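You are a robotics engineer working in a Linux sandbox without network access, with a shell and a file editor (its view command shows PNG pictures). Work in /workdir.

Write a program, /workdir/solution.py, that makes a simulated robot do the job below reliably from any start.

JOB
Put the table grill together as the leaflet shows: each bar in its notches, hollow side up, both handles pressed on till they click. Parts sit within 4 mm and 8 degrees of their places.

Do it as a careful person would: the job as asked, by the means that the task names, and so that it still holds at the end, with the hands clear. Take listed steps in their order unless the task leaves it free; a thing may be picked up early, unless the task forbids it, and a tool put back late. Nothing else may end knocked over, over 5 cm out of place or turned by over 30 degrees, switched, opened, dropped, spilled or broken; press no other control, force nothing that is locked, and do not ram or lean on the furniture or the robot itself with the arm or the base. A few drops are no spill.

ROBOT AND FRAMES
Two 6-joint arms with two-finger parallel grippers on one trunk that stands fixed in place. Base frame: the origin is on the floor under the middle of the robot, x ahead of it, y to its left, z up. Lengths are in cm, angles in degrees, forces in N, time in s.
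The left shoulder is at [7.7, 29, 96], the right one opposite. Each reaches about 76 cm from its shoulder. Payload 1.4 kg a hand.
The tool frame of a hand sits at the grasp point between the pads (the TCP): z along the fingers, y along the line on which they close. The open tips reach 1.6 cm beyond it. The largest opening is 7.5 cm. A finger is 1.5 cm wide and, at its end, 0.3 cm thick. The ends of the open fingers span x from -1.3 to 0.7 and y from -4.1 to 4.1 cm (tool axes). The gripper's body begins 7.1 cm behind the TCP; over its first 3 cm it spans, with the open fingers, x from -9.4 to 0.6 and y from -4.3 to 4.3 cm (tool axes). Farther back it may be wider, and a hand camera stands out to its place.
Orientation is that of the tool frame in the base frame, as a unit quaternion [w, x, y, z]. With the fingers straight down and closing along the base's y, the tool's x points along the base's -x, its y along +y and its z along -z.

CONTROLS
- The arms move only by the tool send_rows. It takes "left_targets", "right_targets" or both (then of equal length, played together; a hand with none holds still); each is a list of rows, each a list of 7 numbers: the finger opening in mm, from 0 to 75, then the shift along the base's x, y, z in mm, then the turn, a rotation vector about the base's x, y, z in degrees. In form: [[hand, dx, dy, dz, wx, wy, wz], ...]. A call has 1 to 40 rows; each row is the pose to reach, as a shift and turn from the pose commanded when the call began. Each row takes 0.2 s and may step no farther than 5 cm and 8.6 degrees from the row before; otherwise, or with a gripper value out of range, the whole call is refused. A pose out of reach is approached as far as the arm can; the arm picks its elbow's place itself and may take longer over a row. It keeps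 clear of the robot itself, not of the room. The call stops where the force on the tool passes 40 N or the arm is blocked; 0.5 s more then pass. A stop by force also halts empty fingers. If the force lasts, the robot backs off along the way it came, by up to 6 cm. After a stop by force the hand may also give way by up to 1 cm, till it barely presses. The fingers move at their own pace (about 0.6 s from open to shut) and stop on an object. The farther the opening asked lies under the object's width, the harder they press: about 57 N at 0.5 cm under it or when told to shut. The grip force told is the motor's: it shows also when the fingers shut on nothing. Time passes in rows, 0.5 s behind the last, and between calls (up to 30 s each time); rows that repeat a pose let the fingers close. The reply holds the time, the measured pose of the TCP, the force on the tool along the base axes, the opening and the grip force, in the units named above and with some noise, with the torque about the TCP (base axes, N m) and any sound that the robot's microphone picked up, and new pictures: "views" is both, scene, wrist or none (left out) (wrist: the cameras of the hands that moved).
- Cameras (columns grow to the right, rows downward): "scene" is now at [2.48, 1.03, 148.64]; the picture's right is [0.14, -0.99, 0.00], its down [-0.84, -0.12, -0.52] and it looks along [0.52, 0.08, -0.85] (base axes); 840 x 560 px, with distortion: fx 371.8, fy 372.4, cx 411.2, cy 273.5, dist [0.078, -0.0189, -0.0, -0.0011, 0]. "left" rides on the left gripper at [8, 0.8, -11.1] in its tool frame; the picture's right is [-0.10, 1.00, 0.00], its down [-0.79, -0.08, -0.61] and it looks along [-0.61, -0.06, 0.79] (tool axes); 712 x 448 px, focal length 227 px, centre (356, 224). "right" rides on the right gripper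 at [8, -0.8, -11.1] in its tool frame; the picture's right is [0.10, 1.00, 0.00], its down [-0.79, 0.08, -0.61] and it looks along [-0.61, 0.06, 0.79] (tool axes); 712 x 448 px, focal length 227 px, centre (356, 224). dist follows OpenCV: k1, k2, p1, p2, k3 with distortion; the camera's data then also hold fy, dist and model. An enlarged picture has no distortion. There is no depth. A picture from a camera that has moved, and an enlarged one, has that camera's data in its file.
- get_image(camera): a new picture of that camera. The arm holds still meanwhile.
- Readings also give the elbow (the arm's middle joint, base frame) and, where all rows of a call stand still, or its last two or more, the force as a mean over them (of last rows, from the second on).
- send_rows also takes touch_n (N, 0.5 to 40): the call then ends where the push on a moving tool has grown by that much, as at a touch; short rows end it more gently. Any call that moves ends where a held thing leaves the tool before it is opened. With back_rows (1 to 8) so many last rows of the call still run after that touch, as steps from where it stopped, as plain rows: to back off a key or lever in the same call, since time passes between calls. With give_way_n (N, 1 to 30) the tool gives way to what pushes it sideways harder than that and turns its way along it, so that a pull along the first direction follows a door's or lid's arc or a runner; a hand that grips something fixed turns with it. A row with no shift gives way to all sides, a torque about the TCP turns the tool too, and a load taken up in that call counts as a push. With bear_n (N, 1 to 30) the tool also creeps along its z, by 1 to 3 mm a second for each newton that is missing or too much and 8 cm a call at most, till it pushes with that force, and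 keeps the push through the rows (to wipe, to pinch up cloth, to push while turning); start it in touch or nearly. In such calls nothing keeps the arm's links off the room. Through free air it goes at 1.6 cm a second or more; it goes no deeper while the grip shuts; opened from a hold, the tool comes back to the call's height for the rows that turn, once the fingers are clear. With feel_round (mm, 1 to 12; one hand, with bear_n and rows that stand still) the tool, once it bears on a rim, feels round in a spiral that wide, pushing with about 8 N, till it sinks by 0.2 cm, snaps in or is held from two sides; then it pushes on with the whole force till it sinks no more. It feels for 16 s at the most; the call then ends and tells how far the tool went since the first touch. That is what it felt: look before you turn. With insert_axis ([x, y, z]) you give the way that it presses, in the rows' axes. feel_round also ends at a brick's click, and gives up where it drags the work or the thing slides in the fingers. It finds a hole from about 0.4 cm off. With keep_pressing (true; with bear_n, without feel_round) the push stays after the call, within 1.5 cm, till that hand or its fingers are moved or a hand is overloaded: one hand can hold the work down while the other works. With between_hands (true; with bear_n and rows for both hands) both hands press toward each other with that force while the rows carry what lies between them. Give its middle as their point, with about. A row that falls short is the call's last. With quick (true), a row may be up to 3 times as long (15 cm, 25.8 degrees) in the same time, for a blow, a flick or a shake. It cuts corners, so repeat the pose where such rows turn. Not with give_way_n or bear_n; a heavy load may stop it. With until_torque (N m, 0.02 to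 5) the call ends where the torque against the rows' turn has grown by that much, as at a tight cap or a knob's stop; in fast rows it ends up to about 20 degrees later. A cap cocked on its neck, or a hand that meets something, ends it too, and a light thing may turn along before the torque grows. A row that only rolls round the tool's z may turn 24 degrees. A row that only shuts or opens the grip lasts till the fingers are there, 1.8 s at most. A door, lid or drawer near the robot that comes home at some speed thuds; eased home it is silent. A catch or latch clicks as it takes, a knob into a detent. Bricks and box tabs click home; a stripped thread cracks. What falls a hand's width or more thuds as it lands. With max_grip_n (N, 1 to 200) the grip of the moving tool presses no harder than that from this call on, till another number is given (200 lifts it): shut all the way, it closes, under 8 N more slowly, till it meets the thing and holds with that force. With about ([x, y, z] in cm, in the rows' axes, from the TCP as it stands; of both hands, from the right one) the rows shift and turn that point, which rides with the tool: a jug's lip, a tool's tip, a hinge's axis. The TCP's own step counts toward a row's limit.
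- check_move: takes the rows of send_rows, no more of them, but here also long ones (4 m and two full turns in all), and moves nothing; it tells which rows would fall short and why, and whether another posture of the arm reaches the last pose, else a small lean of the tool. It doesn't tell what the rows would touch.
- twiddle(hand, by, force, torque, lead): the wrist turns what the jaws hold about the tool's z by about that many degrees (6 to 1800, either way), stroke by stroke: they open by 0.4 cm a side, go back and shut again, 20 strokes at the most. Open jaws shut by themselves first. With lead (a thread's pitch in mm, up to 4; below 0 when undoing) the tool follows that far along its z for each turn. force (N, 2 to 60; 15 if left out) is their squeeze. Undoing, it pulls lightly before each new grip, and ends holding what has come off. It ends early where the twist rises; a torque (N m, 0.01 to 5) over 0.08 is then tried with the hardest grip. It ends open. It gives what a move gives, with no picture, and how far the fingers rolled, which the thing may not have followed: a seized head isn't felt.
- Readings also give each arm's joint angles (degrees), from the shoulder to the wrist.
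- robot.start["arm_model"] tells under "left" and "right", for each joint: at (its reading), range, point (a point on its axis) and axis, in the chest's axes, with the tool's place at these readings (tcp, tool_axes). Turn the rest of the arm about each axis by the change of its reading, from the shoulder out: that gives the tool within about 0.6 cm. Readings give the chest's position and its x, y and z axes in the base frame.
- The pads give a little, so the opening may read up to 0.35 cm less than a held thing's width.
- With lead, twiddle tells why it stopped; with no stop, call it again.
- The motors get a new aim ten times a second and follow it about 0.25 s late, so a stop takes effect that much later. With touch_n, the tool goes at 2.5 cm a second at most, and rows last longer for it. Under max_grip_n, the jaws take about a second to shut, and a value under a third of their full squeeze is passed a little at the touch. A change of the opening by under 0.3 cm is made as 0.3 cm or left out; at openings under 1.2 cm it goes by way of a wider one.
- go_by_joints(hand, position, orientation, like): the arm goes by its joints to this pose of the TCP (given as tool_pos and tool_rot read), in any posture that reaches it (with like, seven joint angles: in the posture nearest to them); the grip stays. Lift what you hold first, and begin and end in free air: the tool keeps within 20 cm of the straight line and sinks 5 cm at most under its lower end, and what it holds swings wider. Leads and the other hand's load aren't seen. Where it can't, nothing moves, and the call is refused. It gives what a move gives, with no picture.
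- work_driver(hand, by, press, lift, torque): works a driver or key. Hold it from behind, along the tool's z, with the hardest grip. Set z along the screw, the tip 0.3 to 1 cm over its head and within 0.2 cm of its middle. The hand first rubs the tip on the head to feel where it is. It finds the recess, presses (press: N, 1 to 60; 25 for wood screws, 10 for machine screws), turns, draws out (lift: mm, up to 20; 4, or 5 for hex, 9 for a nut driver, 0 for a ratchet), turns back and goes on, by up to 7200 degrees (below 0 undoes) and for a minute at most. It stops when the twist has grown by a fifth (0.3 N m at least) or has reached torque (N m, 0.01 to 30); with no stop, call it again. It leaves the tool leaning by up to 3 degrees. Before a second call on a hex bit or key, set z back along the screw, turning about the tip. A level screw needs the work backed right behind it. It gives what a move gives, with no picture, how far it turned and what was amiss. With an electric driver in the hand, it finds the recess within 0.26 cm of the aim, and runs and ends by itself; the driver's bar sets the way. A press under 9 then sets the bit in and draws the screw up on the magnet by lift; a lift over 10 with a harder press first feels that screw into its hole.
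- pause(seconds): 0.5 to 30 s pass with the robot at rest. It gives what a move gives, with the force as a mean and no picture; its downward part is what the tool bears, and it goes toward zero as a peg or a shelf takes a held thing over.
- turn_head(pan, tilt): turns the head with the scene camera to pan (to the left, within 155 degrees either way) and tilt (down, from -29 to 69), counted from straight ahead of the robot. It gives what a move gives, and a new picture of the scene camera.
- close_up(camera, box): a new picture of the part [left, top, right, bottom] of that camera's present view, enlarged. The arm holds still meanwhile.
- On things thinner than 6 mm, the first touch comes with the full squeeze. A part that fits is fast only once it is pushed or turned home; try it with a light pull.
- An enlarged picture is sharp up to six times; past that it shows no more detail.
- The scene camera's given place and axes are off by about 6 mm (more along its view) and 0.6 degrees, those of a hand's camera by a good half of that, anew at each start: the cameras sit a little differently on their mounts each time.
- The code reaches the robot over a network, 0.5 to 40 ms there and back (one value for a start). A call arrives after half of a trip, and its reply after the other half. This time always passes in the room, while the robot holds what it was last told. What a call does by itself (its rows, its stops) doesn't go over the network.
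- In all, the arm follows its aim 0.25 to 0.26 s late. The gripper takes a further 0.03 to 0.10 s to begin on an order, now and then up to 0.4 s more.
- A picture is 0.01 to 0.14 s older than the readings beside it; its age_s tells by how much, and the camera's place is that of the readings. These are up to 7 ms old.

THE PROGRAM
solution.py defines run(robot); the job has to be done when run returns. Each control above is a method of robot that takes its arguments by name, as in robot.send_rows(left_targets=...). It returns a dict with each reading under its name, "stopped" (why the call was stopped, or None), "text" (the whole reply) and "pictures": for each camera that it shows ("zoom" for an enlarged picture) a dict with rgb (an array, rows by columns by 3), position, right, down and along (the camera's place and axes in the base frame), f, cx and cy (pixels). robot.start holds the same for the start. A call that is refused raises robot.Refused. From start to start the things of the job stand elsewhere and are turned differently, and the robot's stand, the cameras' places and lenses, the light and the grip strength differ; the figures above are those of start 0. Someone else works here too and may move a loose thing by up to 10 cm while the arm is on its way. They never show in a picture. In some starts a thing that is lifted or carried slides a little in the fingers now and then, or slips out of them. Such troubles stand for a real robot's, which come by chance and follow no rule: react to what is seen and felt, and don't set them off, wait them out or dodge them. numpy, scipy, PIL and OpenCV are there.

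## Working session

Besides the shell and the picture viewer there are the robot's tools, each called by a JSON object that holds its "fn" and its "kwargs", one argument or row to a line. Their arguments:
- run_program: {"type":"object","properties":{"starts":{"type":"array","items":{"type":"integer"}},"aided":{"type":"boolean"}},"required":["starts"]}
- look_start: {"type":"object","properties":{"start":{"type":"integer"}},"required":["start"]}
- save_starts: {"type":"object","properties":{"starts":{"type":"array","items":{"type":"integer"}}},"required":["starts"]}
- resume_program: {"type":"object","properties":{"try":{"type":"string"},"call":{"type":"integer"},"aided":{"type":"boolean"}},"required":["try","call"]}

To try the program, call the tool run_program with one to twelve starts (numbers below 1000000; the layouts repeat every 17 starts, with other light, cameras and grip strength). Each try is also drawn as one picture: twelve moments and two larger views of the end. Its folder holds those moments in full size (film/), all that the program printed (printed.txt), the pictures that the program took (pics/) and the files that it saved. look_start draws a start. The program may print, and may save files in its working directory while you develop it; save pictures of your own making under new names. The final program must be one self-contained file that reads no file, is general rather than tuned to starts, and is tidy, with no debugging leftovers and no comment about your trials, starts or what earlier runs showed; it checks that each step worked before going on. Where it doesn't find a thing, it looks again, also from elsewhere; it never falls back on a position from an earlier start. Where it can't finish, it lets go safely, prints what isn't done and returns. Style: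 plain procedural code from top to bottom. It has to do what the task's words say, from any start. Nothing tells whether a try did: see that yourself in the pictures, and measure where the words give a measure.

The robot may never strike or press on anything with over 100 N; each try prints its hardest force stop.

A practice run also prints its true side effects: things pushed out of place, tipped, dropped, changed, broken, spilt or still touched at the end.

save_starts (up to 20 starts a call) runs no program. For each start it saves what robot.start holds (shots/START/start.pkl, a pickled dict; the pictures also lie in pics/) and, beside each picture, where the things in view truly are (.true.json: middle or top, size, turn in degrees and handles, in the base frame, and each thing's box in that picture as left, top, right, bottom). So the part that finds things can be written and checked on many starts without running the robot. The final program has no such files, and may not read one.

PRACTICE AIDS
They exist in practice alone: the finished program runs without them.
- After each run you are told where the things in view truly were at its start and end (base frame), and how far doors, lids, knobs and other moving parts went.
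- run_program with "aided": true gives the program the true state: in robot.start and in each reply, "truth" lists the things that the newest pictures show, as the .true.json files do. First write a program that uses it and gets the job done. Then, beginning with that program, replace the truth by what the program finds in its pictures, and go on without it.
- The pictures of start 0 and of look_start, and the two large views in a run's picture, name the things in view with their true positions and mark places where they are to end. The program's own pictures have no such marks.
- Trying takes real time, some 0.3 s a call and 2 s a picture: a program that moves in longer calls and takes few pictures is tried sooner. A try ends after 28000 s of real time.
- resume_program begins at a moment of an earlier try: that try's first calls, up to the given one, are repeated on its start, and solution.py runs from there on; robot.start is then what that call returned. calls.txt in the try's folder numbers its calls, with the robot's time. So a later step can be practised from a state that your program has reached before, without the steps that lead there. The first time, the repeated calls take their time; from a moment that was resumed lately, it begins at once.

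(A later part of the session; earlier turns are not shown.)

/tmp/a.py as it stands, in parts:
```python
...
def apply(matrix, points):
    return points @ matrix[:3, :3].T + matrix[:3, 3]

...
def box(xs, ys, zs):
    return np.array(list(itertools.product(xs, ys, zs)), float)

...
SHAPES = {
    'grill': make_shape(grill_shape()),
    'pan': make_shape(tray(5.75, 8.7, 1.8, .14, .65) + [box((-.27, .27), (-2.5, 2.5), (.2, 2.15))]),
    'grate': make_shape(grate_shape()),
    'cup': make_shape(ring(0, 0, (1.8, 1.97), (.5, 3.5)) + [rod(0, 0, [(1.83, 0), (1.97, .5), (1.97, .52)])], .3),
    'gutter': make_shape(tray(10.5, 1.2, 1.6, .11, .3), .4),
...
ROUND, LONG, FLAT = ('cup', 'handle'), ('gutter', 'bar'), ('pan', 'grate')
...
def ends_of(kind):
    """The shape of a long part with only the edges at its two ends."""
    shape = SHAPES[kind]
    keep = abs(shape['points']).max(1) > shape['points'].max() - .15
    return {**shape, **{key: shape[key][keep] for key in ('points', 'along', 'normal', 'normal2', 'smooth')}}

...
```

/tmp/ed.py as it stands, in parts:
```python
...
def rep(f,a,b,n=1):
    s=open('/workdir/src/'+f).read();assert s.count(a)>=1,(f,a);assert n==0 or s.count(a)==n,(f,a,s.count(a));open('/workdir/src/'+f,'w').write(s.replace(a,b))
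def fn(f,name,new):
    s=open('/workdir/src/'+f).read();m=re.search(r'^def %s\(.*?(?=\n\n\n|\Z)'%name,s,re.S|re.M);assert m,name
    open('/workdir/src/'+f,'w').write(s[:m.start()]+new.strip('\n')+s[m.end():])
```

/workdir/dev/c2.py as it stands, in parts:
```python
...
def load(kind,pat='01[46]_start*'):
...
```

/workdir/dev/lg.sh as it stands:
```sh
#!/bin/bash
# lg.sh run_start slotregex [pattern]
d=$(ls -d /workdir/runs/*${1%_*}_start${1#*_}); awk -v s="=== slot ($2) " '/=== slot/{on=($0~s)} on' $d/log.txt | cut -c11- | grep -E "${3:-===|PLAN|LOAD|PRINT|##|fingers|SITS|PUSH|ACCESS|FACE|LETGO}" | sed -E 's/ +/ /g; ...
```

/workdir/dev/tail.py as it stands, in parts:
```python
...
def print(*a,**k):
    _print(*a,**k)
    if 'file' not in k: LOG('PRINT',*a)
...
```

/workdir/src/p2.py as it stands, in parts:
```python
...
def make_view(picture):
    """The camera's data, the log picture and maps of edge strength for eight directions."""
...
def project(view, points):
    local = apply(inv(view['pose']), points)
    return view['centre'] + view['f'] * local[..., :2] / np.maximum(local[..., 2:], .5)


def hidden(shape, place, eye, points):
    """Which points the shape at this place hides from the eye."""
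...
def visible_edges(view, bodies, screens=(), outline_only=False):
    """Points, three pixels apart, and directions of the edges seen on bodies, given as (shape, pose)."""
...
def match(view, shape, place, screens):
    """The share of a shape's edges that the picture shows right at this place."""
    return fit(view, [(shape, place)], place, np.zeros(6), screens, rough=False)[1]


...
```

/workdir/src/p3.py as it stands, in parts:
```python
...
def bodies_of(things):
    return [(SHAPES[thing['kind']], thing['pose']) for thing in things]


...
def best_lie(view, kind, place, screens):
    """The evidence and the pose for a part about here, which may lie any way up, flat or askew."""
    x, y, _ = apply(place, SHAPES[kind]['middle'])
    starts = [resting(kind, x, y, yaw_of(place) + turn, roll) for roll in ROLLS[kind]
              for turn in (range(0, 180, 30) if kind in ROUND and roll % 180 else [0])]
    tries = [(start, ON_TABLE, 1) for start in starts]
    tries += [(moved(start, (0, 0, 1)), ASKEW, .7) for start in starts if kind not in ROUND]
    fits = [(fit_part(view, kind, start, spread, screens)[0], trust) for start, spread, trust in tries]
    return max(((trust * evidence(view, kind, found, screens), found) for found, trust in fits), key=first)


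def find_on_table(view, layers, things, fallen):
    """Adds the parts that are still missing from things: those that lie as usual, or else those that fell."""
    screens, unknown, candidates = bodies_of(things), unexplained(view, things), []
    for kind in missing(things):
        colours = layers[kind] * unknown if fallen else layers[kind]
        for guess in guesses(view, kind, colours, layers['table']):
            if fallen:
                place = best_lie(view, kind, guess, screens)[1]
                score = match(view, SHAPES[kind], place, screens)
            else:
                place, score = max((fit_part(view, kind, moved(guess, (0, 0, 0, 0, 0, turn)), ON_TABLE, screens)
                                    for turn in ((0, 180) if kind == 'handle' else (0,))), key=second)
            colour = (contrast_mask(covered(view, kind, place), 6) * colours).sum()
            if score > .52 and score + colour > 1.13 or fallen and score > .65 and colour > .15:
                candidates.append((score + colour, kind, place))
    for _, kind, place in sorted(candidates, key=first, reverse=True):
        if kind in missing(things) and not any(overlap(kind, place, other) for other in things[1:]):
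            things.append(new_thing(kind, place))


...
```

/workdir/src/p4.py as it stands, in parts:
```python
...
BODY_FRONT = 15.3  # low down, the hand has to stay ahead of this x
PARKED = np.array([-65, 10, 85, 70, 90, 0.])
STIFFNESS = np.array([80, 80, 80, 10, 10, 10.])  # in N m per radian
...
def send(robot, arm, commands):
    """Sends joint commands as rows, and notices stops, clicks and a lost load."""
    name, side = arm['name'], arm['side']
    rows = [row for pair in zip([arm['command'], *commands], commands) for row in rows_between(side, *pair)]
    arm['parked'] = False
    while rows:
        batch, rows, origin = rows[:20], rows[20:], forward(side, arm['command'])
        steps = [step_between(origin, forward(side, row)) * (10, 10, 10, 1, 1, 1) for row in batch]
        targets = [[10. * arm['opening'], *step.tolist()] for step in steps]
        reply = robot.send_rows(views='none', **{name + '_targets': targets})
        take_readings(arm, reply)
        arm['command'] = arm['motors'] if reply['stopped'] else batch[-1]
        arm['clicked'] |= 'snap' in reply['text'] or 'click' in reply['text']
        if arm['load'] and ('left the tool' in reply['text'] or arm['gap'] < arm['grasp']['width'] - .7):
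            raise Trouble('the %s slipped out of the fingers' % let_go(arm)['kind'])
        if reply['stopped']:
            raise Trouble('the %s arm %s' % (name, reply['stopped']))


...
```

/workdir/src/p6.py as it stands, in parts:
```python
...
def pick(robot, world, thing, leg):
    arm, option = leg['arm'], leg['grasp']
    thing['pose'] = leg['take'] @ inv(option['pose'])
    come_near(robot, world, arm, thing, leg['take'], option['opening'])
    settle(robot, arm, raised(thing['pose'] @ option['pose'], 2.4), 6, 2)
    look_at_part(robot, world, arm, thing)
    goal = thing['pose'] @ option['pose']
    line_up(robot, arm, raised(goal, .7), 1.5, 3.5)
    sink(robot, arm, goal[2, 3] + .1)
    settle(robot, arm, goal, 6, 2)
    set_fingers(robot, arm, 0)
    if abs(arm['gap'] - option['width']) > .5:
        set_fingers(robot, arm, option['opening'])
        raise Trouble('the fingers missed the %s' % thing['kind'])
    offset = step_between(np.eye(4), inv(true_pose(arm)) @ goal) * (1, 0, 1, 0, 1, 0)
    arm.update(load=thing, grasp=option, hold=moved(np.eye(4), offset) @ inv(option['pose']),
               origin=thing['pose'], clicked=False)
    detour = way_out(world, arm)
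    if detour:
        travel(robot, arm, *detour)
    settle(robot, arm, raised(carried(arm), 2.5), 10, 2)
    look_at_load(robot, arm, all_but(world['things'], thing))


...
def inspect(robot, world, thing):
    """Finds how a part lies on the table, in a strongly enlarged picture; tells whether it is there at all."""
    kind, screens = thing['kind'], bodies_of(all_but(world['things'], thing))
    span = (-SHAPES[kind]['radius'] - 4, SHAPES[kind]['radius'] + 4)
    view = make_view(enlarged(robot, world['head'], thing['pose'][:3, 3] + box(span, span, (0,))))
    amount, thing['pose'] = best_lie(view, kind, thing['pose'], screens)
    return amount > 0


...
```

View /workdir/pics/o1.png

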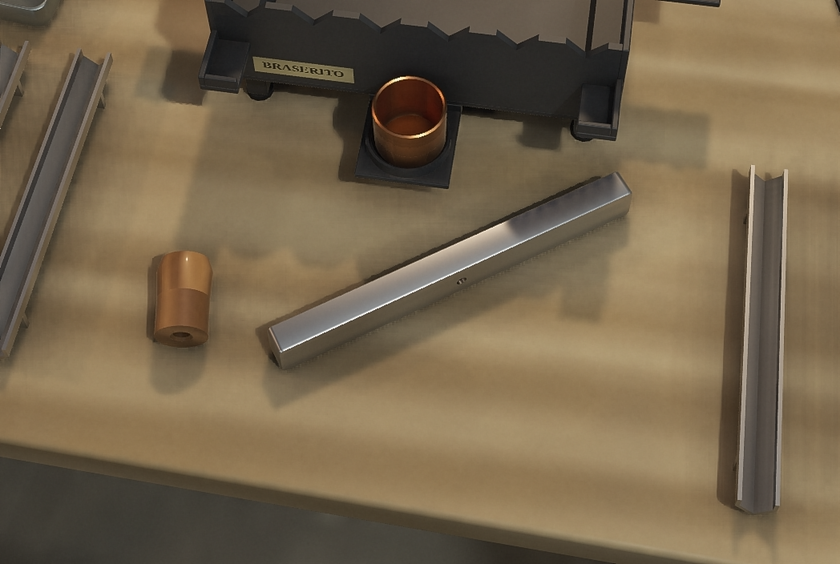

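```bash
cd /workdir; cp -r src src_old4; python - <<'E'
exec(open('/workdir/dev/ed.py').read())
import inspect
print(open('/workdir/dev/ed.py').read())
E
for s in 3 11 16; do echo "--- $s"; dev/lg.sh 019_$s '[0-9]+' 'PRINT|##|SITS|INSPECT.*roll -?[0-9]+ -> -?[1-9][0-9]+' | cut -c1-110; done
```

```text
import re
def rep(f,a,b,n=1):
    s=open('/workdir/src/'+f).read();assert s.count(a)>=1,(f,a);assert n==0 or s.count(a)==n,(f,a,s.count(a));open('/workdir/src/'+f,'w').write(s.replace(a,b))
def fn(f,name,new):
    s=open('/workdir/src/'+f).read();m=re.search(r'^def %s\(.*?(?=\n\n\n|\Z)'%name,s,re.S|re.M);assert m,name
    open('/workdir/src/'+f,'w').write(s[:m.start()]+new.strip('\n')+s[m.end():])

--- 3
PRINT dropped on purpose cup -77.01386340325521
 SITS True 54 cup est [-10.5 -0.07 4.79] est-true [-0.15 0.03 -0.01] yaw -1/-12 tilt 0/0 0.79 0.80
PRINT dropped on purpose gutter -73.12817890183204
 SITS True 114 gutter est [-9.31 0. 7.84] est-true [-0.06 0.1 -0.16] yaw -0/0 tilt 0/0 0.79 0.79
PRINT dropped on purpose bar -79.08713328119981
 SITS True 163 bar est [-0.18 -9.01 10.13] est-true [-0.13 -0.01 0.03] yaw -0/0 tilt 0/0 0.71 0.74
 ## 182 stopped in row 6 (right hand): the held thing left the tool; the commanded pose is now the measured on
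PRINT the bar slipped out of the fingers
 SITS True 218 bar est [-0.25 -5.39 10.14] est-true [-0.1 0.01 0.04] yaw 0/0 tilt 0/0 0.70 0.69
 INSPECT 225 handle [45.86 -2.5 75.56] roll 89 -> 89 ([45.6, -2.4, 75.5], 88) 89:49 -89:-8 -88:-42 -88:-61 -89
PRINT dropped on purpose handle -57.037264007331736
PRINT the right arm fell short
 ## 271 None heard: snap
--- 11
PRINT dropped on purpose cup -74.03370335359638
 SITS True 51 cup est [-10.48 0.08 4.8 ] est-true [-0.13 -0.02 -0. ] yaw 2/-19 tilt 0/0 0.79 0.79
PRINT dropped on purpose gutter 75.1551851995021
 SITS True 111 gutter est [-9.28 -0.02 7.89] est-true [0.07 -0.02 -0.11] yaw 0/0 tilt 0/0 0.81 0.82
PRINT dropped on purpose bar -70.30843990865395
 INSPECT 143 bar [46.26 -32.06 75.08] roll 90 -> 90 ([47.5, -34.2, 75.0], 90) 90:189 91:183 -169:62 -180:-1 -1
 SITS True 166 bar est [-0.27 -9.04 10.16] est-true [-0.02 -0.04 0.06] yaw -0/0 tilt 0/0 0.66 0.67
 INSPECT 173 bar [46.25 -32.05 75.08] roll 90 -> 90 ([47.5, -34.2, 75.0], 90) 91:186 90:184 -107:145 -169:111 
PRINT dropped on purpose bar 73.02979565713454
 INSPECT 196 bar [46.26 -32.06 75.07] roll 90 -> 90 ([47.5, -34.2, 75.0], 90) 91:187 90:185 -107:135 -169:110 
 INSPECT 197 bar [44.92 -13.81 75.02] roll -90 -> -91 ([45.2, -14.0, 75.0], 90) -91:225 -91:224 71:116 90:-5 -
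 INSPECT 222 bar [46.25 -32.05 75.08] roll 90 -> 90 ([47.5, -34.2, 75.0], 90) 91:178 90:176 -169:94 -4:-2 -1:-
 SITS True 245 bar est [0.01 -5.41 10.11] est-true [0.06 -0.01 0.01] yaw -0/0 tilt 0/0 0.69 0.70
 INSPECT 252 handle [37.91 45.97 75.61] roll 89 -> 89 ([38.8, 44.4, 75.5], 88) 89:50 -88:-17 88:-83 -88:-83 -8
 INSPECT 279 handle [39.63 -5.8 75.47] roll 89 -> 88 ([40.3, -7.0, 75.5], 88) 88:48 -89:-23 89:-71 -88:-72 -0:
PRINT dropped on purpose handle -66.61251473482227
 INSPECT 302 handle [41.12 -11.71 75.54] roll 88 -> 89 ([41.8, -12.9, 75.5], 88) 89:62 -89:8 88:-70 -89:-70 -8
 ## 324 stopped in row 20 (right hand): the arm was blocked; the commanded pose is now the measured one heard:
PRINT the right arm stopped in row 20 (right hand): the arm was blocked; the commanded pose is now the measure
--- 16
PRINT dropped on purpose cup -71.87467900994544
 SITS True 54 cup est [-10.47 0.09 4.78] est-true [-0.12 -0.05 -0.02] yaw -1/2 tilt 0/0 0.77 0.77
PRINT dropped on purpose gutter -75.78738917884822
 SITS True 111 gutter est [-9.29 0.01 7.92] est-true [0.06 -0.01 -0.08] yaw 0/0 tilt 0/0 0.78 0.79
PRINT dropped on purpose bar -72.31058558746365
 SITS True 166 bar est [-0.31 -9.02 10.17] est-true [-0.1 -0.08 0.07] yaw -0/0 tilt 0/0 0.65 0.65
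PRINT dropped on purpose bar -75.94177437543298
 INSPECT 194 bar [48.35 -18.2 74.85] roll 0 -> -91 ([47.3, -17.1, 75.0], 90) -91:300 -91:294 90:-42 -179:-66 -
 SITS True 241 bar est [-0.02 -5.41 10.14] est-true [-0.08 -0.07 0.04] yaw 0/0 tilt 0/0 0.75 0.76
 INSPECT 248 handle [39.65 -3.54 75.42] roll 88 -> 88 ([39.3, -3.1, 75.5], 88) 88:16 -89:-17 -88:-83 -0:-87 88
PRINT dropped on purpose handle -74.739395818626
 INSPECT 272 handle [38.07 -2.92 75.31] roll 89 -> 88 ([37.6, -2.5, 75.5], 88) 88:47 -89:-15 88:-45 89:-55 -88
 ## 294 None heard: snap
```

```bash
cd /workdir; dev/lg.sh 019_3 '10' '.' | grep -v -E "glide|v[0-9]+ (fit|match)" | cut -c1-170 | head -40; echo; grep -E "## 324" runs/019_start11/log.txt | cut -c1-400; dev/lg.sh 019_11 '10' '.' | tail -16
```

```text
=== slot 10 handle call 224
 INSPECT 225 handle [45.86 -2.5 75.56] roll 89 -> 89 ([45.6, -2.4, 75.5], 88) 89:49 -89:-8 -88:-42 -88:-61 -89:-74 88:-78
PLAN handle 6.2 right (45.9 -2.2 76.2 y84 t10 l0) (62.5 -20.1 83.4 y-100 t-79 l0) 
 travel (45.7 -4.2 81.2 y84 t10 l0) [0.02 -0. -0.27 -0.06 0. 0.01] q [35. 50. 70. 52. 81. -48.]
 locate [-0.09 -0.24 -0.1 -0.22 -0.02 -0.53] err [-0.39 1.15 -0.55 1.81 1.84 -0.56 0.36 0.32 0.13]
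 locate [0.07 0.12 0.05 0.11 -0.11 -0.63] err [-0.4 1.12 -0.62 1.67 1.9 0.06 0.37 0.4 0.12]
 fingers 0 2.7 55.5
 locate [-0.08 0.01 0.13 0.12 -0. 0.07] err [-0.38 1.01 -0.63 1.73 1.79 0.02 0.3 0.37 0.15]
 LOAD 237 est [-17.24 2.64 4.15] est-true [-0.29 0.04 0.05] yaw -7/-6 tilt 89/89 slid 0.1 0
 travel (47.9 -0.0 81.1 y136 t-46 l0) [-0.01 0.14 0.25 0.87 0.05 -0.38] q [53. 73. 46. 66. 135. -80.]
 LETGO handle [48.28 -0.51 80.91]
 fingers 6 6.0 0.0
PRINT dropped on purpose handle -57.037264007331736
PRINT the right arm fell short
 travel (19.6 -59.9 101.3 y-66 t13 l-2) [0.31 -0.15 -0.25 0.39 -0.07 0.27] q [-65. 9. 85. 70. 90. -0.]
table gri(63,-5,-0) gra(69,-40,145) han(44,8,119 r88) bar(48,15,-1) bar(46,22,10) bar(44,-24,2) pan(67,25,-2) bar(48,33,148) MISSING handle
FALLEN gri(63,-5,-0) han(48,0,101) 
=== slot 10 handle call 250
 INSPECT 251 handle [47.82 0.07 76.42] roll -0 -> -0 ([47.6, 0.1, 76.3], 0) -0:60 88:-59 -88:-61 -89:-68 89:-68 89:-77
PLAN handle 2.1 right (47.5 0.2 77.3 y-21 t45 l0) (62.3 -19.8 84.6 y60 t45 l0) 
 travel (45.7 0.9 82.3 y-21 t45 l0) [-0.06 -0.02 0.46 0.38 -0.19 0.05] q [47. 44. 85. 28. 129. 60.]
 locate [0.11 -0.26 -0.47 -1.11 1.29 0.88] err [-0.73 1.36 -0.7 2.21 1.2 -1.42 0.52 0.49 0.06]
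 locate [-0.02 0.06 0.02 0.13 0.18 0.16] err [-0.72 1.32 -0.72 2.26 0.94 -1.47 0.54 0.49 0.08]
 fingers 0 2.83 55.4
 locate [0.03 0.02 0.14 0.06 -0.1 -0.01] err [-0.72 1.22 -0.76 2.29 0.97 -1.47 0.54 0.49 0.12]
 LOAD 262 est [-15.03 5.21 4.88] est-true [-0.18 0.01 0.08] yaw -16/6 tilt 2/1 slid 0.1 1
 travel (62.4 -19.6 88.4 y60 t44 l0) [0.07 -0.05 0.23 -0.12 -0.23 -0.2 ] q [4. 52. 55. 42. 54. -46.]
 locate [-0.06 0.45 0.18 0.14 -0.17 -0.05] err [-0.63 0.6 -0.15 2. 0.92 -1.25 0.57 0.84 0.01]
 LOAD 265 est [-0.17 -13.87 13.44] est-true [-0.12 -0.17 0.04] yaw -30/-7 tilt 1/2 slid 0.1 0
 locate [-0.01 -0.07 -0.02 0.06 0.07 -0.27] err [-0.68 0.61 -0.14 1.89 0.96 -0.98 0.53 0.82 -0.01]
 LOAD 268 est [0.15 -14.39 12.48] est-true [-0.1 -0.29 0.08] yaw -29/-7 tilt 1/1 slid 0.0 0
 PUSH 1.5 [62.36 -19.6 83.96] [0.03 -0. 0.03] 
 LOWER True handle [0. 0.] [-0.08 -0.11 0.3 0.58 1.57 0.68]
 ## 271 None heard: snap
 PUSH 23 [62.39 -19.6 84. ] [-0.14 -0.12 -0.41] clicked
 LETGO handle [62.25 -19.72 83.58]
 fingers 4.4 4.43 0.1
 travel (19.7 -59.2 101.2 y-65 t13 l-1) [-0.05 -0.11 -0.1 0.07 0.18 -0.18] q [-65. 10. 85. 70. 90. -0.]
table gri(63,-5,-0) gra(69,-40,145) han(44,8,119 r89) bar(49,15,-1) bar(46,22,10) bar(44,-24,3) pan(67,25,-2) bar(48,33,147) 
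END

 946  638   ## 324 stopped in row 20 (right hand): the arm was blocked; the commanded pose is now the measured one heard: snap
 v333 fit grill 6 0.78 2860 [0.01 -0. 0.1 0.42 0.22 -0.03]
 v333 fit grill 6 0.78 2859 [-0.19 -0.12 0.1 0.41 0.17 0.38]
 v333 fit grill 6 0.25 2483 [1.97 -2.18 -3.03 0.32 1.38 -3.95]
 v333 fit cup 1 0.80 78 [-0.04 -0. 0. -0.03 0.08 0.42]
 v333 fit cup 1 0.83 74 [-0.25 0.01 0. 0.08 3.12 -0.5 ]
 v333 fit gutter 1 0.82 414 [0.05 -0.01 0.01 0.03 0.13 -0.16]
 v333 fit gutter 1 0.83 412 [-0.02 -0.02 0.01 0.83 3.81 0.41]
 v333 fit bar 1 0.81 492 [-0.07 0.01 -0.01 0.11 -0.03 0.15]
 v333 fit bar 1 0.81 440 [0.16 0.03 -0.23 0.92 -0.49 0.16]
 v333 fit bar 1 0.79 545 [0.01 0.01 -0. 0.25 0.08 -0.04]
 v333 fit bar 1 0.80 484 [0.05 0.05 -0.06 1.73 0.25 -0.05]
 v333 fit handle 1 0.84 62 [-0.04 -0.03 0. -0.03 -0. -0.15]
 v333 fit handle 1 0.84 62 [-0.06 -0.03 0.03 -0.43 -0.26 -0.01]
table gri(62,6,0) pan(63,35,2) bar(45,32,-1) gra(67,-24,176) bar(46,26,4) han(51,48,-97 r89) bar(46,36,0) MISSING bar
FALLEN gri(62,6,0) bar(46,-32,32 r90) 
END
```

```bash
cd /workdir; python - <<'E'
exec(open('/workdir/dev/ed.py').read())
fn('p2.py','evidence','''
def drain_hole(view, place, screens):
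    """1 if the gutter's drain hole shows where it should, -1 if it doesn't, and 0 if it would be hidden."""
    eye, mouths = view['pose'][:3, 3], apply(place, box((0,), (0,), (-.05, .25)))
    if any(hidden(shape, other, eye, mouths).all() for shape, other in [(SHAPES['gutter'], place), *screens]):
        return 0
    spots = box(np.linspace(-.2, .2, 9), (0,), (.1,))[:, None] + box((0, .55, -.55), (0,), (0,))
    colours = cv2.remap(view['image'], np.float32(project(view, apply(place, spots))), None, cv2.INTER_LINEAR)
    return np.sign(norm(colours[:, 1:] - colours[:, :1], axis=2).min(1).max() - .2)


def evidence(view, kind, place, screens):
    """How much of the picture's detail speaks for the part at this place; a long one's ends count for half."""
    shapes = [SHAPES[kind]]
    if kind in LONG and len(visible_edges(view, [(ends_of(kind), place)], screens)) >= 20:
        shapes.append(ends_of(kind))
    share = np.mean([match(view, shape, place, screens) for shape in shapes])
    if kind == 'gutter':
        share += .12 * drain_hole(view, place, screens)
    return (share - .5) * len(visible_edges(view, [(shapes[0], place)], screens))
''')
rep('p4.py',"""        if arm['load'] and ('left the tool' in reply['text'] or arm['gap'] < arm['grasp']['width'] - .7):""",
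"""        if arm['load'] and ('left the tool' in reply['text'] or arm['gap'] < max(arm['grasp']['width'] - .7, SHUT)):""")
rep('p4.py',"PARKED = np","SHUT = .03  # fingers that are closer than this hold nothing\nPARKED = np")
rep('p6.py',"if abs(arm['gap'] - option['width']) > .5:","if abs(arm['gap'] - option['width']) > .5 or arm['gap'] < SHUT:")
rep('p6.py',"""    amount, thing['pose'] = best_lie(view, kind, thing['pose'], screens)
    return amount > 0""","""    thing['pose'] = best_lie(view, kind, thing['pose'], screens)
    return match(view, SHAPES[kind], thing['pose'], screens) > .42""")
rep('p3.py',"place = best_lie(view, kind, guess, screens)[1]","place = best_lie(view, kind, guess, screens)")
rep('p3.py','''"""The evidence and the pose for a part about here''','''"""The most likely pose for a part about here''')
rep('p3.py',"""    return max(((trust * evidence(view, kind, found, screens), found) for found, trust in fits), key=first)""",
"""    return max(fits, key=lambda item: item[1] * evidence(view, kind, item[0], screens))[0]""")
E
cd dev; cat > c10.py <<'E'
exec(open('/workdir/dev/base.py').read())
for f in sorted(glob.glob('/workdir/runs/019*/z*.pkl')):
    p,cam,t,others,T=pickle.load(open(f,'rb'));m=apply(t['pose'],SHAPES[t['kind']]['middle']);kind=t['kind']
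    if kind!='gutter': continue
    u=min([u for u in T if u['name'].split()[-1]==kind],key=lambda u:norm(u['centre']-m),default=None)
    v=make_view(p);v['pose']=cam;screens=bodies_of(others);P=best_lie(v,kind,t['pose'],screens)
    print(f[14:-4],u and u['tilt'],'%.0f %.0f %.2f'%(np.degrees(np.arctan2(P[2,1],P[2,2])),evidence(v,kind,P,screens),match(v,SHAPES[kind],P,screens)))
E
python c10.py; cd ..; ./mk.sh
```

```text
019_start11/z058 0 2 315 0.73
019_start11/z083 0 1 289 0.70
019_start16/z061 0 0 331 0.77
019_start16/z084 0 -0 352 0.77
019_start3/z061 0 0 329 0.73
019_start3/z084 0 -1 269 0.74
019_start8/z060 0 1 327 0.73
019_start8/z085 90 -102 21 0.75
019_start8/z103 90 90 128 0.72
019_start8/z130 180 179 161 0.63
019_start8/z169 180 -179 129 0.58
019_start8/z207 None 180 122 0.57
019_start8/z245 180 179 147 0.68
019_start8/z285 None 174 175 0.76
019_start8/z311 180 180 145 0.60
019_start8/z340 None 179 165 0.69
1576 solution.py
```

{"fn": "run_program", "kwargs": {
  "starts": [3,8,10,11,12,13,14,15,16],
  "aided": true
}}

```text
start 3: the program ran to its end; ended at 986 s after 565 calls; force stops 0; side effects: none; picture: runs/020_start3/film.png
truly, at the start (base frame, cm): table grill middle [60.0, -5.0, 79.2], turned -90.0 degrees; ash pan middle [66.7, 25.1, 75.1], turned -91.0 degrees; coal grate middle [69.5, -39.3, 75.1], turned -124.0 degrees; grease cup middle [43.7, -15.5, 75.8], turned -47.0 degrees; grease gutter middle [37.7, -8.2, 74.8], turned -92.0 degrees; grill bar middle [48.4, 14.7, 75.0], turned -91.0 degrees; grill bar middle [46.0, 21.6, 75.0], turned -79.0 degrees; grill bar middle [48.2, 33.4, 75.0], turned -122.0 degrees; grill bar middle [44.3, -24.2, 75.0], turned -87.0 degrees; grill bar middle [44.2,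 -29.5, 75.0], turned -86.0 degrees; grill bar middle [45.8, -37.5, 75.0], turned -102.0 degrees; wooden handle middle [44.3, 8.2, 75.5], turned -150.0 degrees; wooden handle middle [43.6, -2.6, 75.5], turned 82.0 degrees; long mixer tube middle [45.0, -52.0, 77.7], turned -90.0 degrees
truly, at the end (base frame, cm): table grill middle [61.2, -5.7, 79.2], turned -84.0 degrees; ash pan middle [63.4, -5.5, 79.0], turned -85.0 degrees; coal grate middle [63.5, -5.3, 81.5], turned -85.0 degrees; grease cup middle [53.3, -6.5, 78.8], turned -41.0 degrees; grease gutter middle [54.3, -6.2, 82.0], turned -85.0 degrees; grill bar middle [63.2, -3.7, 84.1], turned -84.0 degrees; grill bar middle [62.9, -0.1, 84.1], turned -84.0 degrees; grill bar middle [62.5, 3.5, 84.1], turned -84.0 degrees; grill bar middle [63.8, -7.2, 84.1], turned -84.0 degrees; grill bar middle [64.9, -13.5, 85.7], turned -56.0 degrees; grill bar middle [64.7, -14.4, 84.1], turned -84.0 degrees; wooden handle middle [44.3, 8.2, 75.5], turned -150.0 degrees; wooden handle middle [65.1, -19.7, 83.7], turned -98.0 degrees; short mixer tube middle [43.0, -60.0, 76.5], turned -90.0 degrees; long mixer tube middle [45.0, -52.0, 77.7], turned -90.0 degrees; brass jet middle [43.0, -68.0, 75.1], turned -90.0 degrees
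the pan does not go down into its place
the right hand camera does not show what it should
the right hand camera does not show what it should
the right hand camera does not show what it should
the right hand camera does not show what it should
the right hand camera does not show what it should
the right hand camera does not show what it should
the right hand camera does not show what it should
not done: the bar of step 6 is not in its place
not done: the handle of step 12 is not in its place

start 8: the program ran to its end; ended at 772 s after 436 calls; force stops 0; side effects: none; picture: runs/020_start8/film.png
truly, at the start (base frame, cm): table grill middle [55.2, 10.4, 79.2], turned -89.0 degrees; ash pan middle [59.6, 41.7, 75.1], turned -94.0 degrees; coal grate middle [62.7, -24.3, 75.1], turned -71.0 degrees; grease cup middle [37.7, -30.8, 75.8], turned -174.0 degrees; grease gutter middle [36.6, 5.1, 74.8], turned -75.0 degrees; grill bar middle [41.5, 29.5, 75.0], turned -90.0 degrees; grill bar middle [41.5, 34.5, 75.0], turned -90.0 degrees; grill bar middle [36.2, 47.3, 75.0], turned 1.0 degrees; grill bar middle [40.1, -9.6, 75.0], turned -89.0 degrees; grill bar middle [40.9, -15.8, 75.0], turned -90.0 degrees; grill bar middle [41.5, -19.5, 75.0], turned -90.0 degrees; wooden handle middle [36.8, 20.4, 75.5], turned -168.0 degrees; wooden handle middle [42.7, 41.2, 75.5], turned -139.0 degrees; short mixer tube middle [38.0, -45.0, 76.5], turned -90.0 degrees; long mixer tube middle [40.0, -37.0, 77.7], turned -90.0 degrees; brass jet middle [38.0, -53.0, 75.1], turned -90.0 degrees
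truly, at the end (base frame, cm): table grill middle [55.2, 10.4, 79.2], turned -89.0 degrees; ash pan middle [57.7, 10.4, 79.0], turned -89.0 degrees; coal grate middle [57.7, 10.5, 81.5], turned -89.0 degrees; grease cup middle [47.4, 10.2, 78.8], turned -102.0 degrees; grease gutter middle [48.4, 10.3, 82.0], turned -89.0 degrees; grill bar middle [57.5, 12.3, 84.1], turned -89.0 degrees; grill bar middle [57.3, 15.8, 84.1], turned -89.0 degrees; grill bar middle [57.4, 19.4, 84.1], turned -89.0 degrees; grill bar middle [57.5, 8.6, 84.1], turned -89.0 degrees; grill bar middle [57.6, 5.1, 84.1], turned -89.0 degrees; grill bar middle [57.6, 1.5, 84.1], turned -89.0 degrees; wooden handle middle [57.9, -3.8, 83.7], turned -127.0 degrees; wooden handle middle [57.4, 24.8, 83.7], turned 133.0 degrees; brass jet middle [38.0, -59.0, 75.1], turned -90.0 degrees; brass jet middle [38.0, -65.0, 75.1], turned -90.0 degrees; brass jet middle [38.0, -53.0, 75.1], turned -90.0 degrees

start 10: the program ran to its end; ended at 808 s after 460 calls; force stops 0; side effects: none; picture: runs/020_start10/film.png
truly, at the start (base frame, cm): table grill middle [59.6, -3.5, 79.2], turned -91.0 degrees; ash pan middle [66.5, 26.0, 75.1], turned -91.0 degrees; coal grate middle [76.3, -32.9, 75.1], turned -6.0 degrees; grease cup middle [44.5, -4.0, 75.8], turned 44.0 degrees; grease gutter middle [37.2, 0.7, 74.8], turned -97.0 degrees; grill bar middle [48.9, 33.6, 75.0], turned -77.0 degrees; grill bar middle [45.4, 19.9, 75.0], turned -91.0 degrees; grill bar middle [48.8, 24.6, 75.0], turned -85.0 degrees; grill bar middle [49.8, -25.2, 75.0], turned -87.0 degrees; grill bar middle [46.5, -29.5, 75.0], turned -90.0 degrees; grill bar middle [48.8, -38.0,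 75.0], turned -82.0 degrees; wooden handle middle [43.3, 15.3, 75.5], turned -29.0 degrees; wooden handle middle [41.0, -16.5, 75.5], turned 162.0 degrees; long mixer tube middle [45.0, -52.0, 77.7], turned -90.0 degrees; short mixer tube middle [43.0, -60.0, 76.5], turned -90.0 degrees; long mixer tube middle [52.0, -57.0, 77.7], turned -90.0 degrees
truly, at the end (base frame, cm): table grill middle [59.6, -3.5, 79.2], turned -91.0 degrees; ash pan middle [62.1, -3.5, 79.0], turned -92.0 degrees; coal grate middle [62.1, -3.4, 81.5], turned -92.0 degrees; grease cup middle [51.7, -3.4, 78.8], turned 30.0 degrees; grease gutter middle [52.8, -3.3, 82.0], turned -91.0 degrees; grill bar middle [62.1, 5.4, 84.1], turned -91.0 degrees; grill bar middle [62.0, -1.8, 84.1], turned -91.0 degrees; grill bar middle [62.0, 1.8, 84.1], turned -91.0 degrees; grill bar middle [61.8, -5.4, 84.1], turned -91.0 degrees; grill bar middle [61.8, -9.0, 84.1], turned -91.0 degrees; grill bar middle [61.7, -12.6, 84.1], turned -91.0 degrees; wooden handle middle [62.4, 10.7, 83.7], turned 100.0 degrees; wooden handle middle [61.7, -17.9, 83.7], turned -132.0 degrees; short mixer tube middle [43.0, -60.0, 76.5], turned -90.0 degrees; long mixer tube middle [45.0, -52.0, 77.7], turned -90.0 degrees; brass jet middle [43.0, -68.0, 75.1], turned -90.0 degrees
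the left arm fell short

start 11: the program ran to its end; ended at 787 s after 446 calls; force stops 0; side effects: none; picture: runs/020_start11/film.png
truly, at the start (base frame, cm): table grill middle [60.1, 5.0, 79.2], turned -90.0 degrees; ash pan middle [64.2, 33.3, 75.1], turned -89.0 degrees; coal grate middle [67.7, -25.1, 75.1], turned 86.0 degrees; grease cup middle [46.1, 9.6, 75.8], turned 180.0 degrees; grease gutter middle [40.2, 7.2, 74.8], turned -91.0 degrees; grill bar middle [46.7, 25.0, 75.0], turned -87.0 degrees; grill bar middle [46.4, 30.7, 75.0], turned -91.0 degrees; grill bar middle [46.5, 34.5, 75.0], turned -90.0 degrees; grill bar middle [45.5, -14.8, 75.0], turned -89.0 degrees; grill bar middle [46.3, -22.0, 75.0], turned -84.0 degrees; grill bar middle [45.2, -30.7, 75.0], turned 67.0 degrees; wooden handle middle [51.6, 46.5, 75.5], turned -8.0 degrees; wooden handle middle [38.8, 44.4, 75.5], turned 106.0 degrees; long mixer tube middle [45.0, -42.0, 77.7], turned -90.0 degrees
truly, at the end (base frame, cm): table grill middle [60.1, 5.0, 79.2], turned -90.0 degrees; ash pan middle [62.5, 5.0, 79.0], turned -90.0 degrees; coal grate middle [62.4, 5.0, 81.5], turned 91.0 degrees; grease cup middle [52.1, 5.0, 78.8], turned -144.0 degrees; grease gutter middle [53.2, 4.8, 82.0], turned -89.0 degrees; grill bar middle [62.3, 6.8, 84.1], turned -90.0 degrees; grill bar middle [62.3, 10.4, 84.1], turned -90.0 degrees; grill bar middle [62.3, 14.0, 84.1], turned -90.0 degrees; grill bar middle [62.4, 3.2, 84.1], turned -90.0 degrees; grill bar middle [62.4, -0.4, 84.1], turned -90.0 degrees; grill bar middle [62.3, -4.0, 84.1], turned 90.0 degrees; wooden handle middle [62.5, 19.3, 83.7], turned 102.0 degrees; wooden handle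 middle [62.5, -9.3, 83.7], turned -129.0 degrees; brass jet middle [43.0, -58.0, 75.1], turned -90.0 degrees; short mixer tube middle [43.0, -50.0, 76.5], turned -90.0 degrees; brass jet middle [43.0, -64.0, 75.1], turned -90.0 degrees
the left arm fell short

start 12: the program ran to its end; ended at 756 s after 434 calls; force stops 0; side effects: none; picture: runs/020_start12/film.png
truly, at the start (base frame, cm): table grill middle [56.4, 4.8, 79.2], turned -94.0 degrees; ash pan middle [61.6, 33.7, 75.1], turned -94.0 degrees; coal grate middle [68.7, -30.1, 75.1], turned -80.0 degrees; grease cup middle [41.1, -10.3, 75.8], turned -82.0 degrees; grease gutter middle [31.6, 10.1, 74.8], turned 80.0 degrees; grill bar middle [41.5, 24.5, 75.0], turned -90.0 degrees; grill bar middle [42.5, 30.0, 75.0], turned -95.0 degrees; grill bar middle [40.4, 35.9, 75.0], turned -93.0 degrees; grill bar middle [48.5, -35.7, 75.0], turned 91.0 degrees; grill bar middle [43.4, -16.3, 75.0], turned -98.0 degrees; grill bar middle [43.2, -27.3, 75.0], turned -66.0 degrees; wooden handle middle [46.1, 45.2, 75.5], turned 53.0 degrees; wooden handle middle [41.0, 1.6, 75.5], turned -69.0 degrees; long mixer tube middle [40.0, -42.0, 77.7], turned -90.0 degrees; short mixer tube middle [38.0, -50.0, 76.5], turned -90.0 degrees; long mixer tube middle [47.0, -47.0, 77.7], turned -90.0 degrees
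truly, at the end (base frame, cm): table grill middle [56.4, 4.8, 79.2], turned -94.0 degrees; ash pan middle [58.8, 4.6, 79.0], turned -94.0 degrees; coal grate middle [58.9, 4.9, 81.5], turned -94.0 degrees; grease cup middle [48.5, 5.4, 78.8], turned -8.0 degrees; grease gutter middle [49.6, 5.3, 82.0], turned 87.0 degrees; grill bar middle [58.7, 6.5, 84.1], turned -94.0 degrees; grill bar middle [59.0, 10.1, 84.1], turned -94.0 degrees; grill bar middle [59.2, 13.7, 84.1], turned -94.0 degrees; grill bar middle [58.2, -4.3, 84.1], turned 86.0 degrees; grill bar middle [58.6, 2.9, 84.1], turned -94.0 degrees; grill bar middle [58.3, -0.7, 84.1], turned -94.0 degrees; wooden handle middle [59.7, 19.0, 83.7], turned 74.0 degrees; wooden handle middle [57.9, -9.6, 83.7], turned -124.0 degrees; short mixer tube middle [38.0, -50.0, 76.5], turned -90.0 degrees; brass jet middle [38.0, -58.0, 75.1], turned -90.0 degrees; brass jet middle [38.0, -64.0, 75.1], turned -90.0 degrees
the grate slipped out of the fingers
the handle slipped out of the fingers
the left arm fell short
the left arm fell short
the left arm fell short
the left arm fell short
the left arm fell short
the left arm fell short
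the left arm fell short
the left arm fell short
the left arm fell short

start 13: the program ran to its end; ended at 167 s after 101 calls; force stops 0; side effects: none; picture: runs/020_start13/film.png
truly, at the start (base frame, cm): table grill middle [60.0, 0.0, 79.2], turned -90.0 degrees; ash pan middle [65.6, 27.9, 75.1], turned -83.0 degrees; coal grate middle [77.3, -31.8, 75.1], turned 88.0 degrees; grease cup middle [54.3, -38.9, 75.8], turned 134.0 degrees; grease gutter middle [38.3, -4.1, 74.8], turned -96.0 degrees; grill bar middle [45.9, 20.0, 75.0], turned -86.0 degrees; grill bar middle [44.5, 28.0, 75.0], turned -98.0 degrees; grill bar middle [50.7, 41.5, 75.0], turned -92.0 degrees; grill bar middle [44.4, -20.3, 75.0], turned -87.0 degrees; grill bar middle [46.2, -24.7, 75.0], turned -88.0 degrees; grill bar middle [53.8, -31.0, 75.0], turned -90.0 degrees; wooden handle middle [45.1, -1.4, 75.5], turned -167.0 degrees; wooden handle middle [37.8, 12.3, 75.5], turned -130.0 degrees; long mixer tube middle [45.0, -47.0, 77.7], turned -90.0 degrees; short mixer tube middle [43.0, -55.0, 76.5], turned -90.0 degrees; brass jet middle [43.0, -63.0, 75.1], turned -90.0 degrees
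truly, at the end (base frame, cm): table grill middle [60.1, 0.0, 79.2], turned -90.0 degrees; ash pan middle [62.5, 0.0, 79.0], turned -91.0 degrees; coal grate middle [77.3, -31.8, 75.1], turned 88.0 degrees; grease cup middle [54.3, -38.9, 75.8], turned 134.0 degrees; grease gutter middle [38.3, -4.1, 74.8], turned -96.0 degrees; grill bar middle [45.9, 20.0, 75.0], turned -86.0 degrees; grill bar middle [44.5, 28.0, 75.0], turned -98.0 degrees; grill bar middle [50.7, 41.5, 75.0], turned -92.0 degrees; grill bar middle [44.4, -20.3, 75.0], turned -87.0 degrees; grill bar middle [46.2, -24.7, 75.0], turned -88.0 degrees; grill bar middle [53.8, -31.0, 75.0], turned -90.0 degrees; wooden handle middle [45.1, -1.4, 75.5], turned -167.0 degrees; wooden handle middle [37.8, 12.3, 75.5], turned -130.0 degrees; short mixer tube middle [43.0, -55.0, 76.5], turned -90.0 degrees; brass jet middle [43.0, -63.0, 75.1], turned -90.0 degrees; brass jet middle [43.0, -69.0, 75.1], turned -90.0 degrees
there is no way to take the grate
there is no way to take the grate
there is no way to take the grate
there is no way to take the grate
there is no way to take the grate
there is no way to take the grate
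there is no way to take the grate
not done: the grate of step 2 is not in its place
not done: the cup of step 3 is not in its place
not done: the gutter of step 4 is not in its place
not done: the bar of step 5 is not in its place
not done: the bar of step 6 is not in its place
not done: the bar of step 7 is not in its place
not done: the bar of step 8 is not in its place
not done: the bar of step 9 is not in its place
not done: the bar of step 10 is not in its place
not done: the handle of step 11 is not in its place
not done: the handle of step 12 is not in its place

start 14: the program ran to its end; ended at 849 s after 470 calls; force stops 0; side effects: none; picture: runs/020_start14/film.png
truly, at the start (base frame, cm): table grill middle [59.5, 14.4, 79.2], turned -90.0 degrees; ash pan middle [67.5, 45.1, 75.1], turned -92.0 degrees; coal grate middle [77.8, -13.9, 75.1], turned 173.0 degrees; grease cup middle [44.8, 11.7, 75.8], turned 9.0 degrees; grease gutter middle [38.6, 15.1, 74.8], turned -91.0 degrees; grill bar middle [46.4, 53.1, 75.0], turned 117.0 degrees; grill bar middle [46.6, 40.1, 75.0], turned -86.0 degrees; grill bar middle [46.5, 44.5, 75.0], turned -90.0 degrees; grill bar middle [49.5, -5.8, 75.0], turned -91.0 degrees; grill bar middle [55.3, -14.2, 75.0], turned -89.0 degrees; grill bar middle [53.4, -24.2, 75.0], turned -99.0 degrees; wooden handle middle [45.0, 33.7, 75.5], turned 174.0 degrees; wooden handle middle [39.7, 0.2, 75.5], turned 173.0 degrees; short mixer tube middle [43.0, -40.0, 76.5], turned -90.0 degrees; long mixer tube middle [45.0, -32.0, 77.7], turned -90.0 degrees; brass jet middle [43.0, -48.0, 75.1], turned -90.0 degrees
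truly, at the end (base frame, cm): table grill middle [59.5, 14.4, 79.2], turned -90.0 degrees; ash pan middle [62.1, 14.4, 79.0], turned -90.0 degrees; coal grate middle [62.0, 14.4, 81.5], turned -89.0 degrees; grease cup middle [51.6, 14.3, 78.8], turned 26.0 degrees; grease gutter middle [52.6, 14.4, 82.0], turned -90.0 degrees; grill bar middle [61.8, 23.4, 84.1], turned 90.0 degrees; grill bar middle [61.9, 16.2, 84.1], turned -90.0 degrees; grill bar middle [61.8, 19.8, 84.1], turned -90.0 degrees; grill bar middle [61.8, 12.6, 84.1], turned -90.0 degrees; grill bar middle [61.9, 9.0, 84.1], turned 90.0 degrees; grill bar middle [62.0, 5.4, 84.1], turned -90.0 degrees; wooden handle middle [61.9, 28.7, 83.7], turned 128.0 degrees; wooden handle middle [62.1, 0.1, 83.7], turned -120.0 degrees; brass jet middle [43.0, -60.0, 75.1], turned -90.0 degrees; brass jet middle [43.0, -54.0, 75.1], turned -90.0 degrees; brass jet middle [43.0, -48.0, 75.1], turned -90.0 degrees
the grate slipped out of the fingers

start 15: the program ran to its end; ended at 245 s after 143 calls; force stops 0; side effects: none; picture: runs/020_start15/film.png
truly, at the start (base frame, cm): table grill middle [56.9, 4.4, 79.2], turned -90.0 degrees; ash pan middle [62.3, 34.1, 75.1], turned -89.0 degrees; coal grate middle [69.0, -29.7, 75.1], turned -178.0 degrees; grease cup middle [40.7, -6.9, 75.8], turned 102.0 degrees; grease gutter middle [31.6, 5.5, 74.8], turned -93.0 degrees; grill bar middle [41.5, 24.5, 75.0], turned -90.0 degrees; grill bar middle [44.9, 31.6, 75.0], turned -90.0 degrees; grill bar middle [43.9, 42.0, 75.0], turned 131.0 degrees; grill bar middle [39.1, -15.2, 75.0], turned -91.0 degrees; grill bar middle [43.7, -23.4, 75.0], turned -87.0 degrees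; grill bar middle [40.6, -31.5, 75.0], turned -104.0 degrees; wooden handle middle [39.8, 14.5, 75.5], turned -77.0 degrees; wooden handle middle [39.5, 4.5, 75.5], turned -27.0 degrees; long mixer tube middle [40.0, -42.0, 77.7], turned -90.0 degrees; short mixer tube middle [38.0, -50.0, 76.5], turned -90.0 degrees; long mixer tube middle [47.0, -47.0, 77.7], turned -90.0 degrees
truly, at the end (base frame, cm): table grill middle [56.9, 4.4, 79.2], turned -90.0 degrees; ash pan middle [59.5, 4.4, 79.0], turned -90.0 degrees; coal grate middle [59.3, 4.5, 81.5], turned -90.0 degrees; grease cup middle [10.4, -45.9, 1.9], turned 126.0 degrees; grease gutter middle [31.6, 5.5, 74.8], turned -93.0 degrees; grill bar middle [41.5, 24.5, 75.0], turned -90.0 degrees; grill bar middle [44.9, 31.6, 75.0], turned -90.0 degrees; grill bar middle [43.9, 42.0, 75.0], turned 131.0 degrees; grill bar middle [39.1, -15.3, 75.0], turned -91.0 degrees; grill bar middle [43.7, -23.4, 75.0], turned -87.0 degrees; grill bar middle [40.6, -31.5, 75.0], turned -104.0 degrees; wooden handle middle [39.8, 14.5, 75.5], turned -77.0 degrees; wooden handle middle [39.5, 4.5, 75.5], turned -27.0 degrees; brass jet middle [38.0, -64.0, 75.1], turned -90.0 degrees; brass jet middle [38.0, -58.0, 75.1], turned -90.0 degrees; short mixer tube middle [38.0, -50.0, 76.5], turned -90.0 degrees
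the cup slipped out of the fingers
no cup is to be seen
no cup is to be seen
no cup is to be seen
no cup is to be seen
no cup is to be seen
no cup is to be seen
not done: the cup of step 3 is not in its place
not done: the gutter of step 4 is not in its place
not done: the bar of step 5 is not in its place
not done: the bar of step 6 is not in its place
not done: the bar of step 7 is not in its place
not done: the bar of step 8 is not in its place
not done: the bar of step 9 is not in its place
not done: the bar of step 10 is not in its place
not done: the handle of step 11 is not in its place
not done: the handle of step 12 is not in its place

start 16: the program ran to its end; ended at 707 s after 388 calls; force stops 0; side effects: none; picture: runs/020_start16/film.png
truly, at the start (base frame, cm): table grill middle [54.9, 9.3, 79.2], turned -89.0 degrees; ash pan middle [60.6, 43.4, 75.1], turned -97.0 degrees; coal grate middle [66.0, -24.9, 75.1], turned 34.0 degrees; grease cup middle [40.0, 16.4, 75.8], turned -66.0 degrees; grease gutter middle [31.5, 8.0, 74.8], turned -91.0 degrees; grill bar middle [44.4, 29.1, 75.0], turned -90.0 degrees; grill bar middle [39.3, 33.1, 75.0], turned -89.0 degrees; grill bar middle [42.2, 45.5, 75.0], turned -27.0 degrees; grill bar middle [41.5, -9.5, 75.0], turned -90.0 degrees; grill bar middle [39.9, -16.3, 75.0], turned -98.0 degrees; grill bar middle [40.4, -28.1, 75.0], turned 86.0 degrees; wooden handle middle [32.8, 39.8, 75.5], turned 178.0 degrees; wooden handle middle [39.3, -3.1, 75.5], turned 93.0 degrees; long mixer tube middle [40.0, -37.0, 77.7], turned -90.0 degrees; short mixer tube middle [38.0, -45.0, 76.5], turned -90.0 degrees; long mixer tube middle [47.0, -42.0, 77.7], turned -90.0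 degrees
truly, at the end (base frame, cm): table grill middle [54.9, 9.3, 79.2], turned -89.0 degrees; ash pan middle [57.3, 9.4, 79.0], turned -89.0 degrees; coal grate middle [57.3, 9.4, 81.5], turned 91.0 degrees; grease cup middle [47.0, 9.2, 78.8], turned -85.0 degrees; grease gutter middle [48.2, 9.1, 82.0], turned -88.0 degrees; grill bar middle [44.4, 29.1, 75.0], turned -90.0 degrees; grill bar middle [39.3, 33.1, 75.0], turned -89.0 degrees; grill bar middle [42.2, 45.5, 75.0], turned -27.0 degrees; grill bar middle [57.4, 7.6, 84.1], turned -89.0 degrees; grill bar middle [57.7, 4.0, 84.1], turned -89.0 degrees; grill bar middle [57.4, 0.4, 84.1], turned 91.0 degrees; wooden handle middle [32.8, 39.8, 75.5], turned 178.0 degrees; wooden handle middle [39.3, -3.1, 75.5], turned 93.0 degrees; brass jet middle [38.0, -59.0, 75.1], turned -90.0 degrees; brass jet middle [38.0, -53.0, 75.1], turned -90.0 degrees; brass jet middle [38.0, -65.0, 75.1], turned -90.0 degrees
the fingers missed the bar
the bar is no longer where it was
the bar is no longer where it was
the bar does not sit as it should
the bar is no longer where it was
the bar is no longer where it was
the bar is no longer where it was
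the bar is no longer where it was
not done: the bar of step 7 is not in its place
not done: the bar of step 8 is not in its place
not done: the bar of step 9 is not in its place
not done: the bar of step 10 is not in its place
not done: the handle of step 11 is not in its place
not done: the handle of step 12 is not in its place
```

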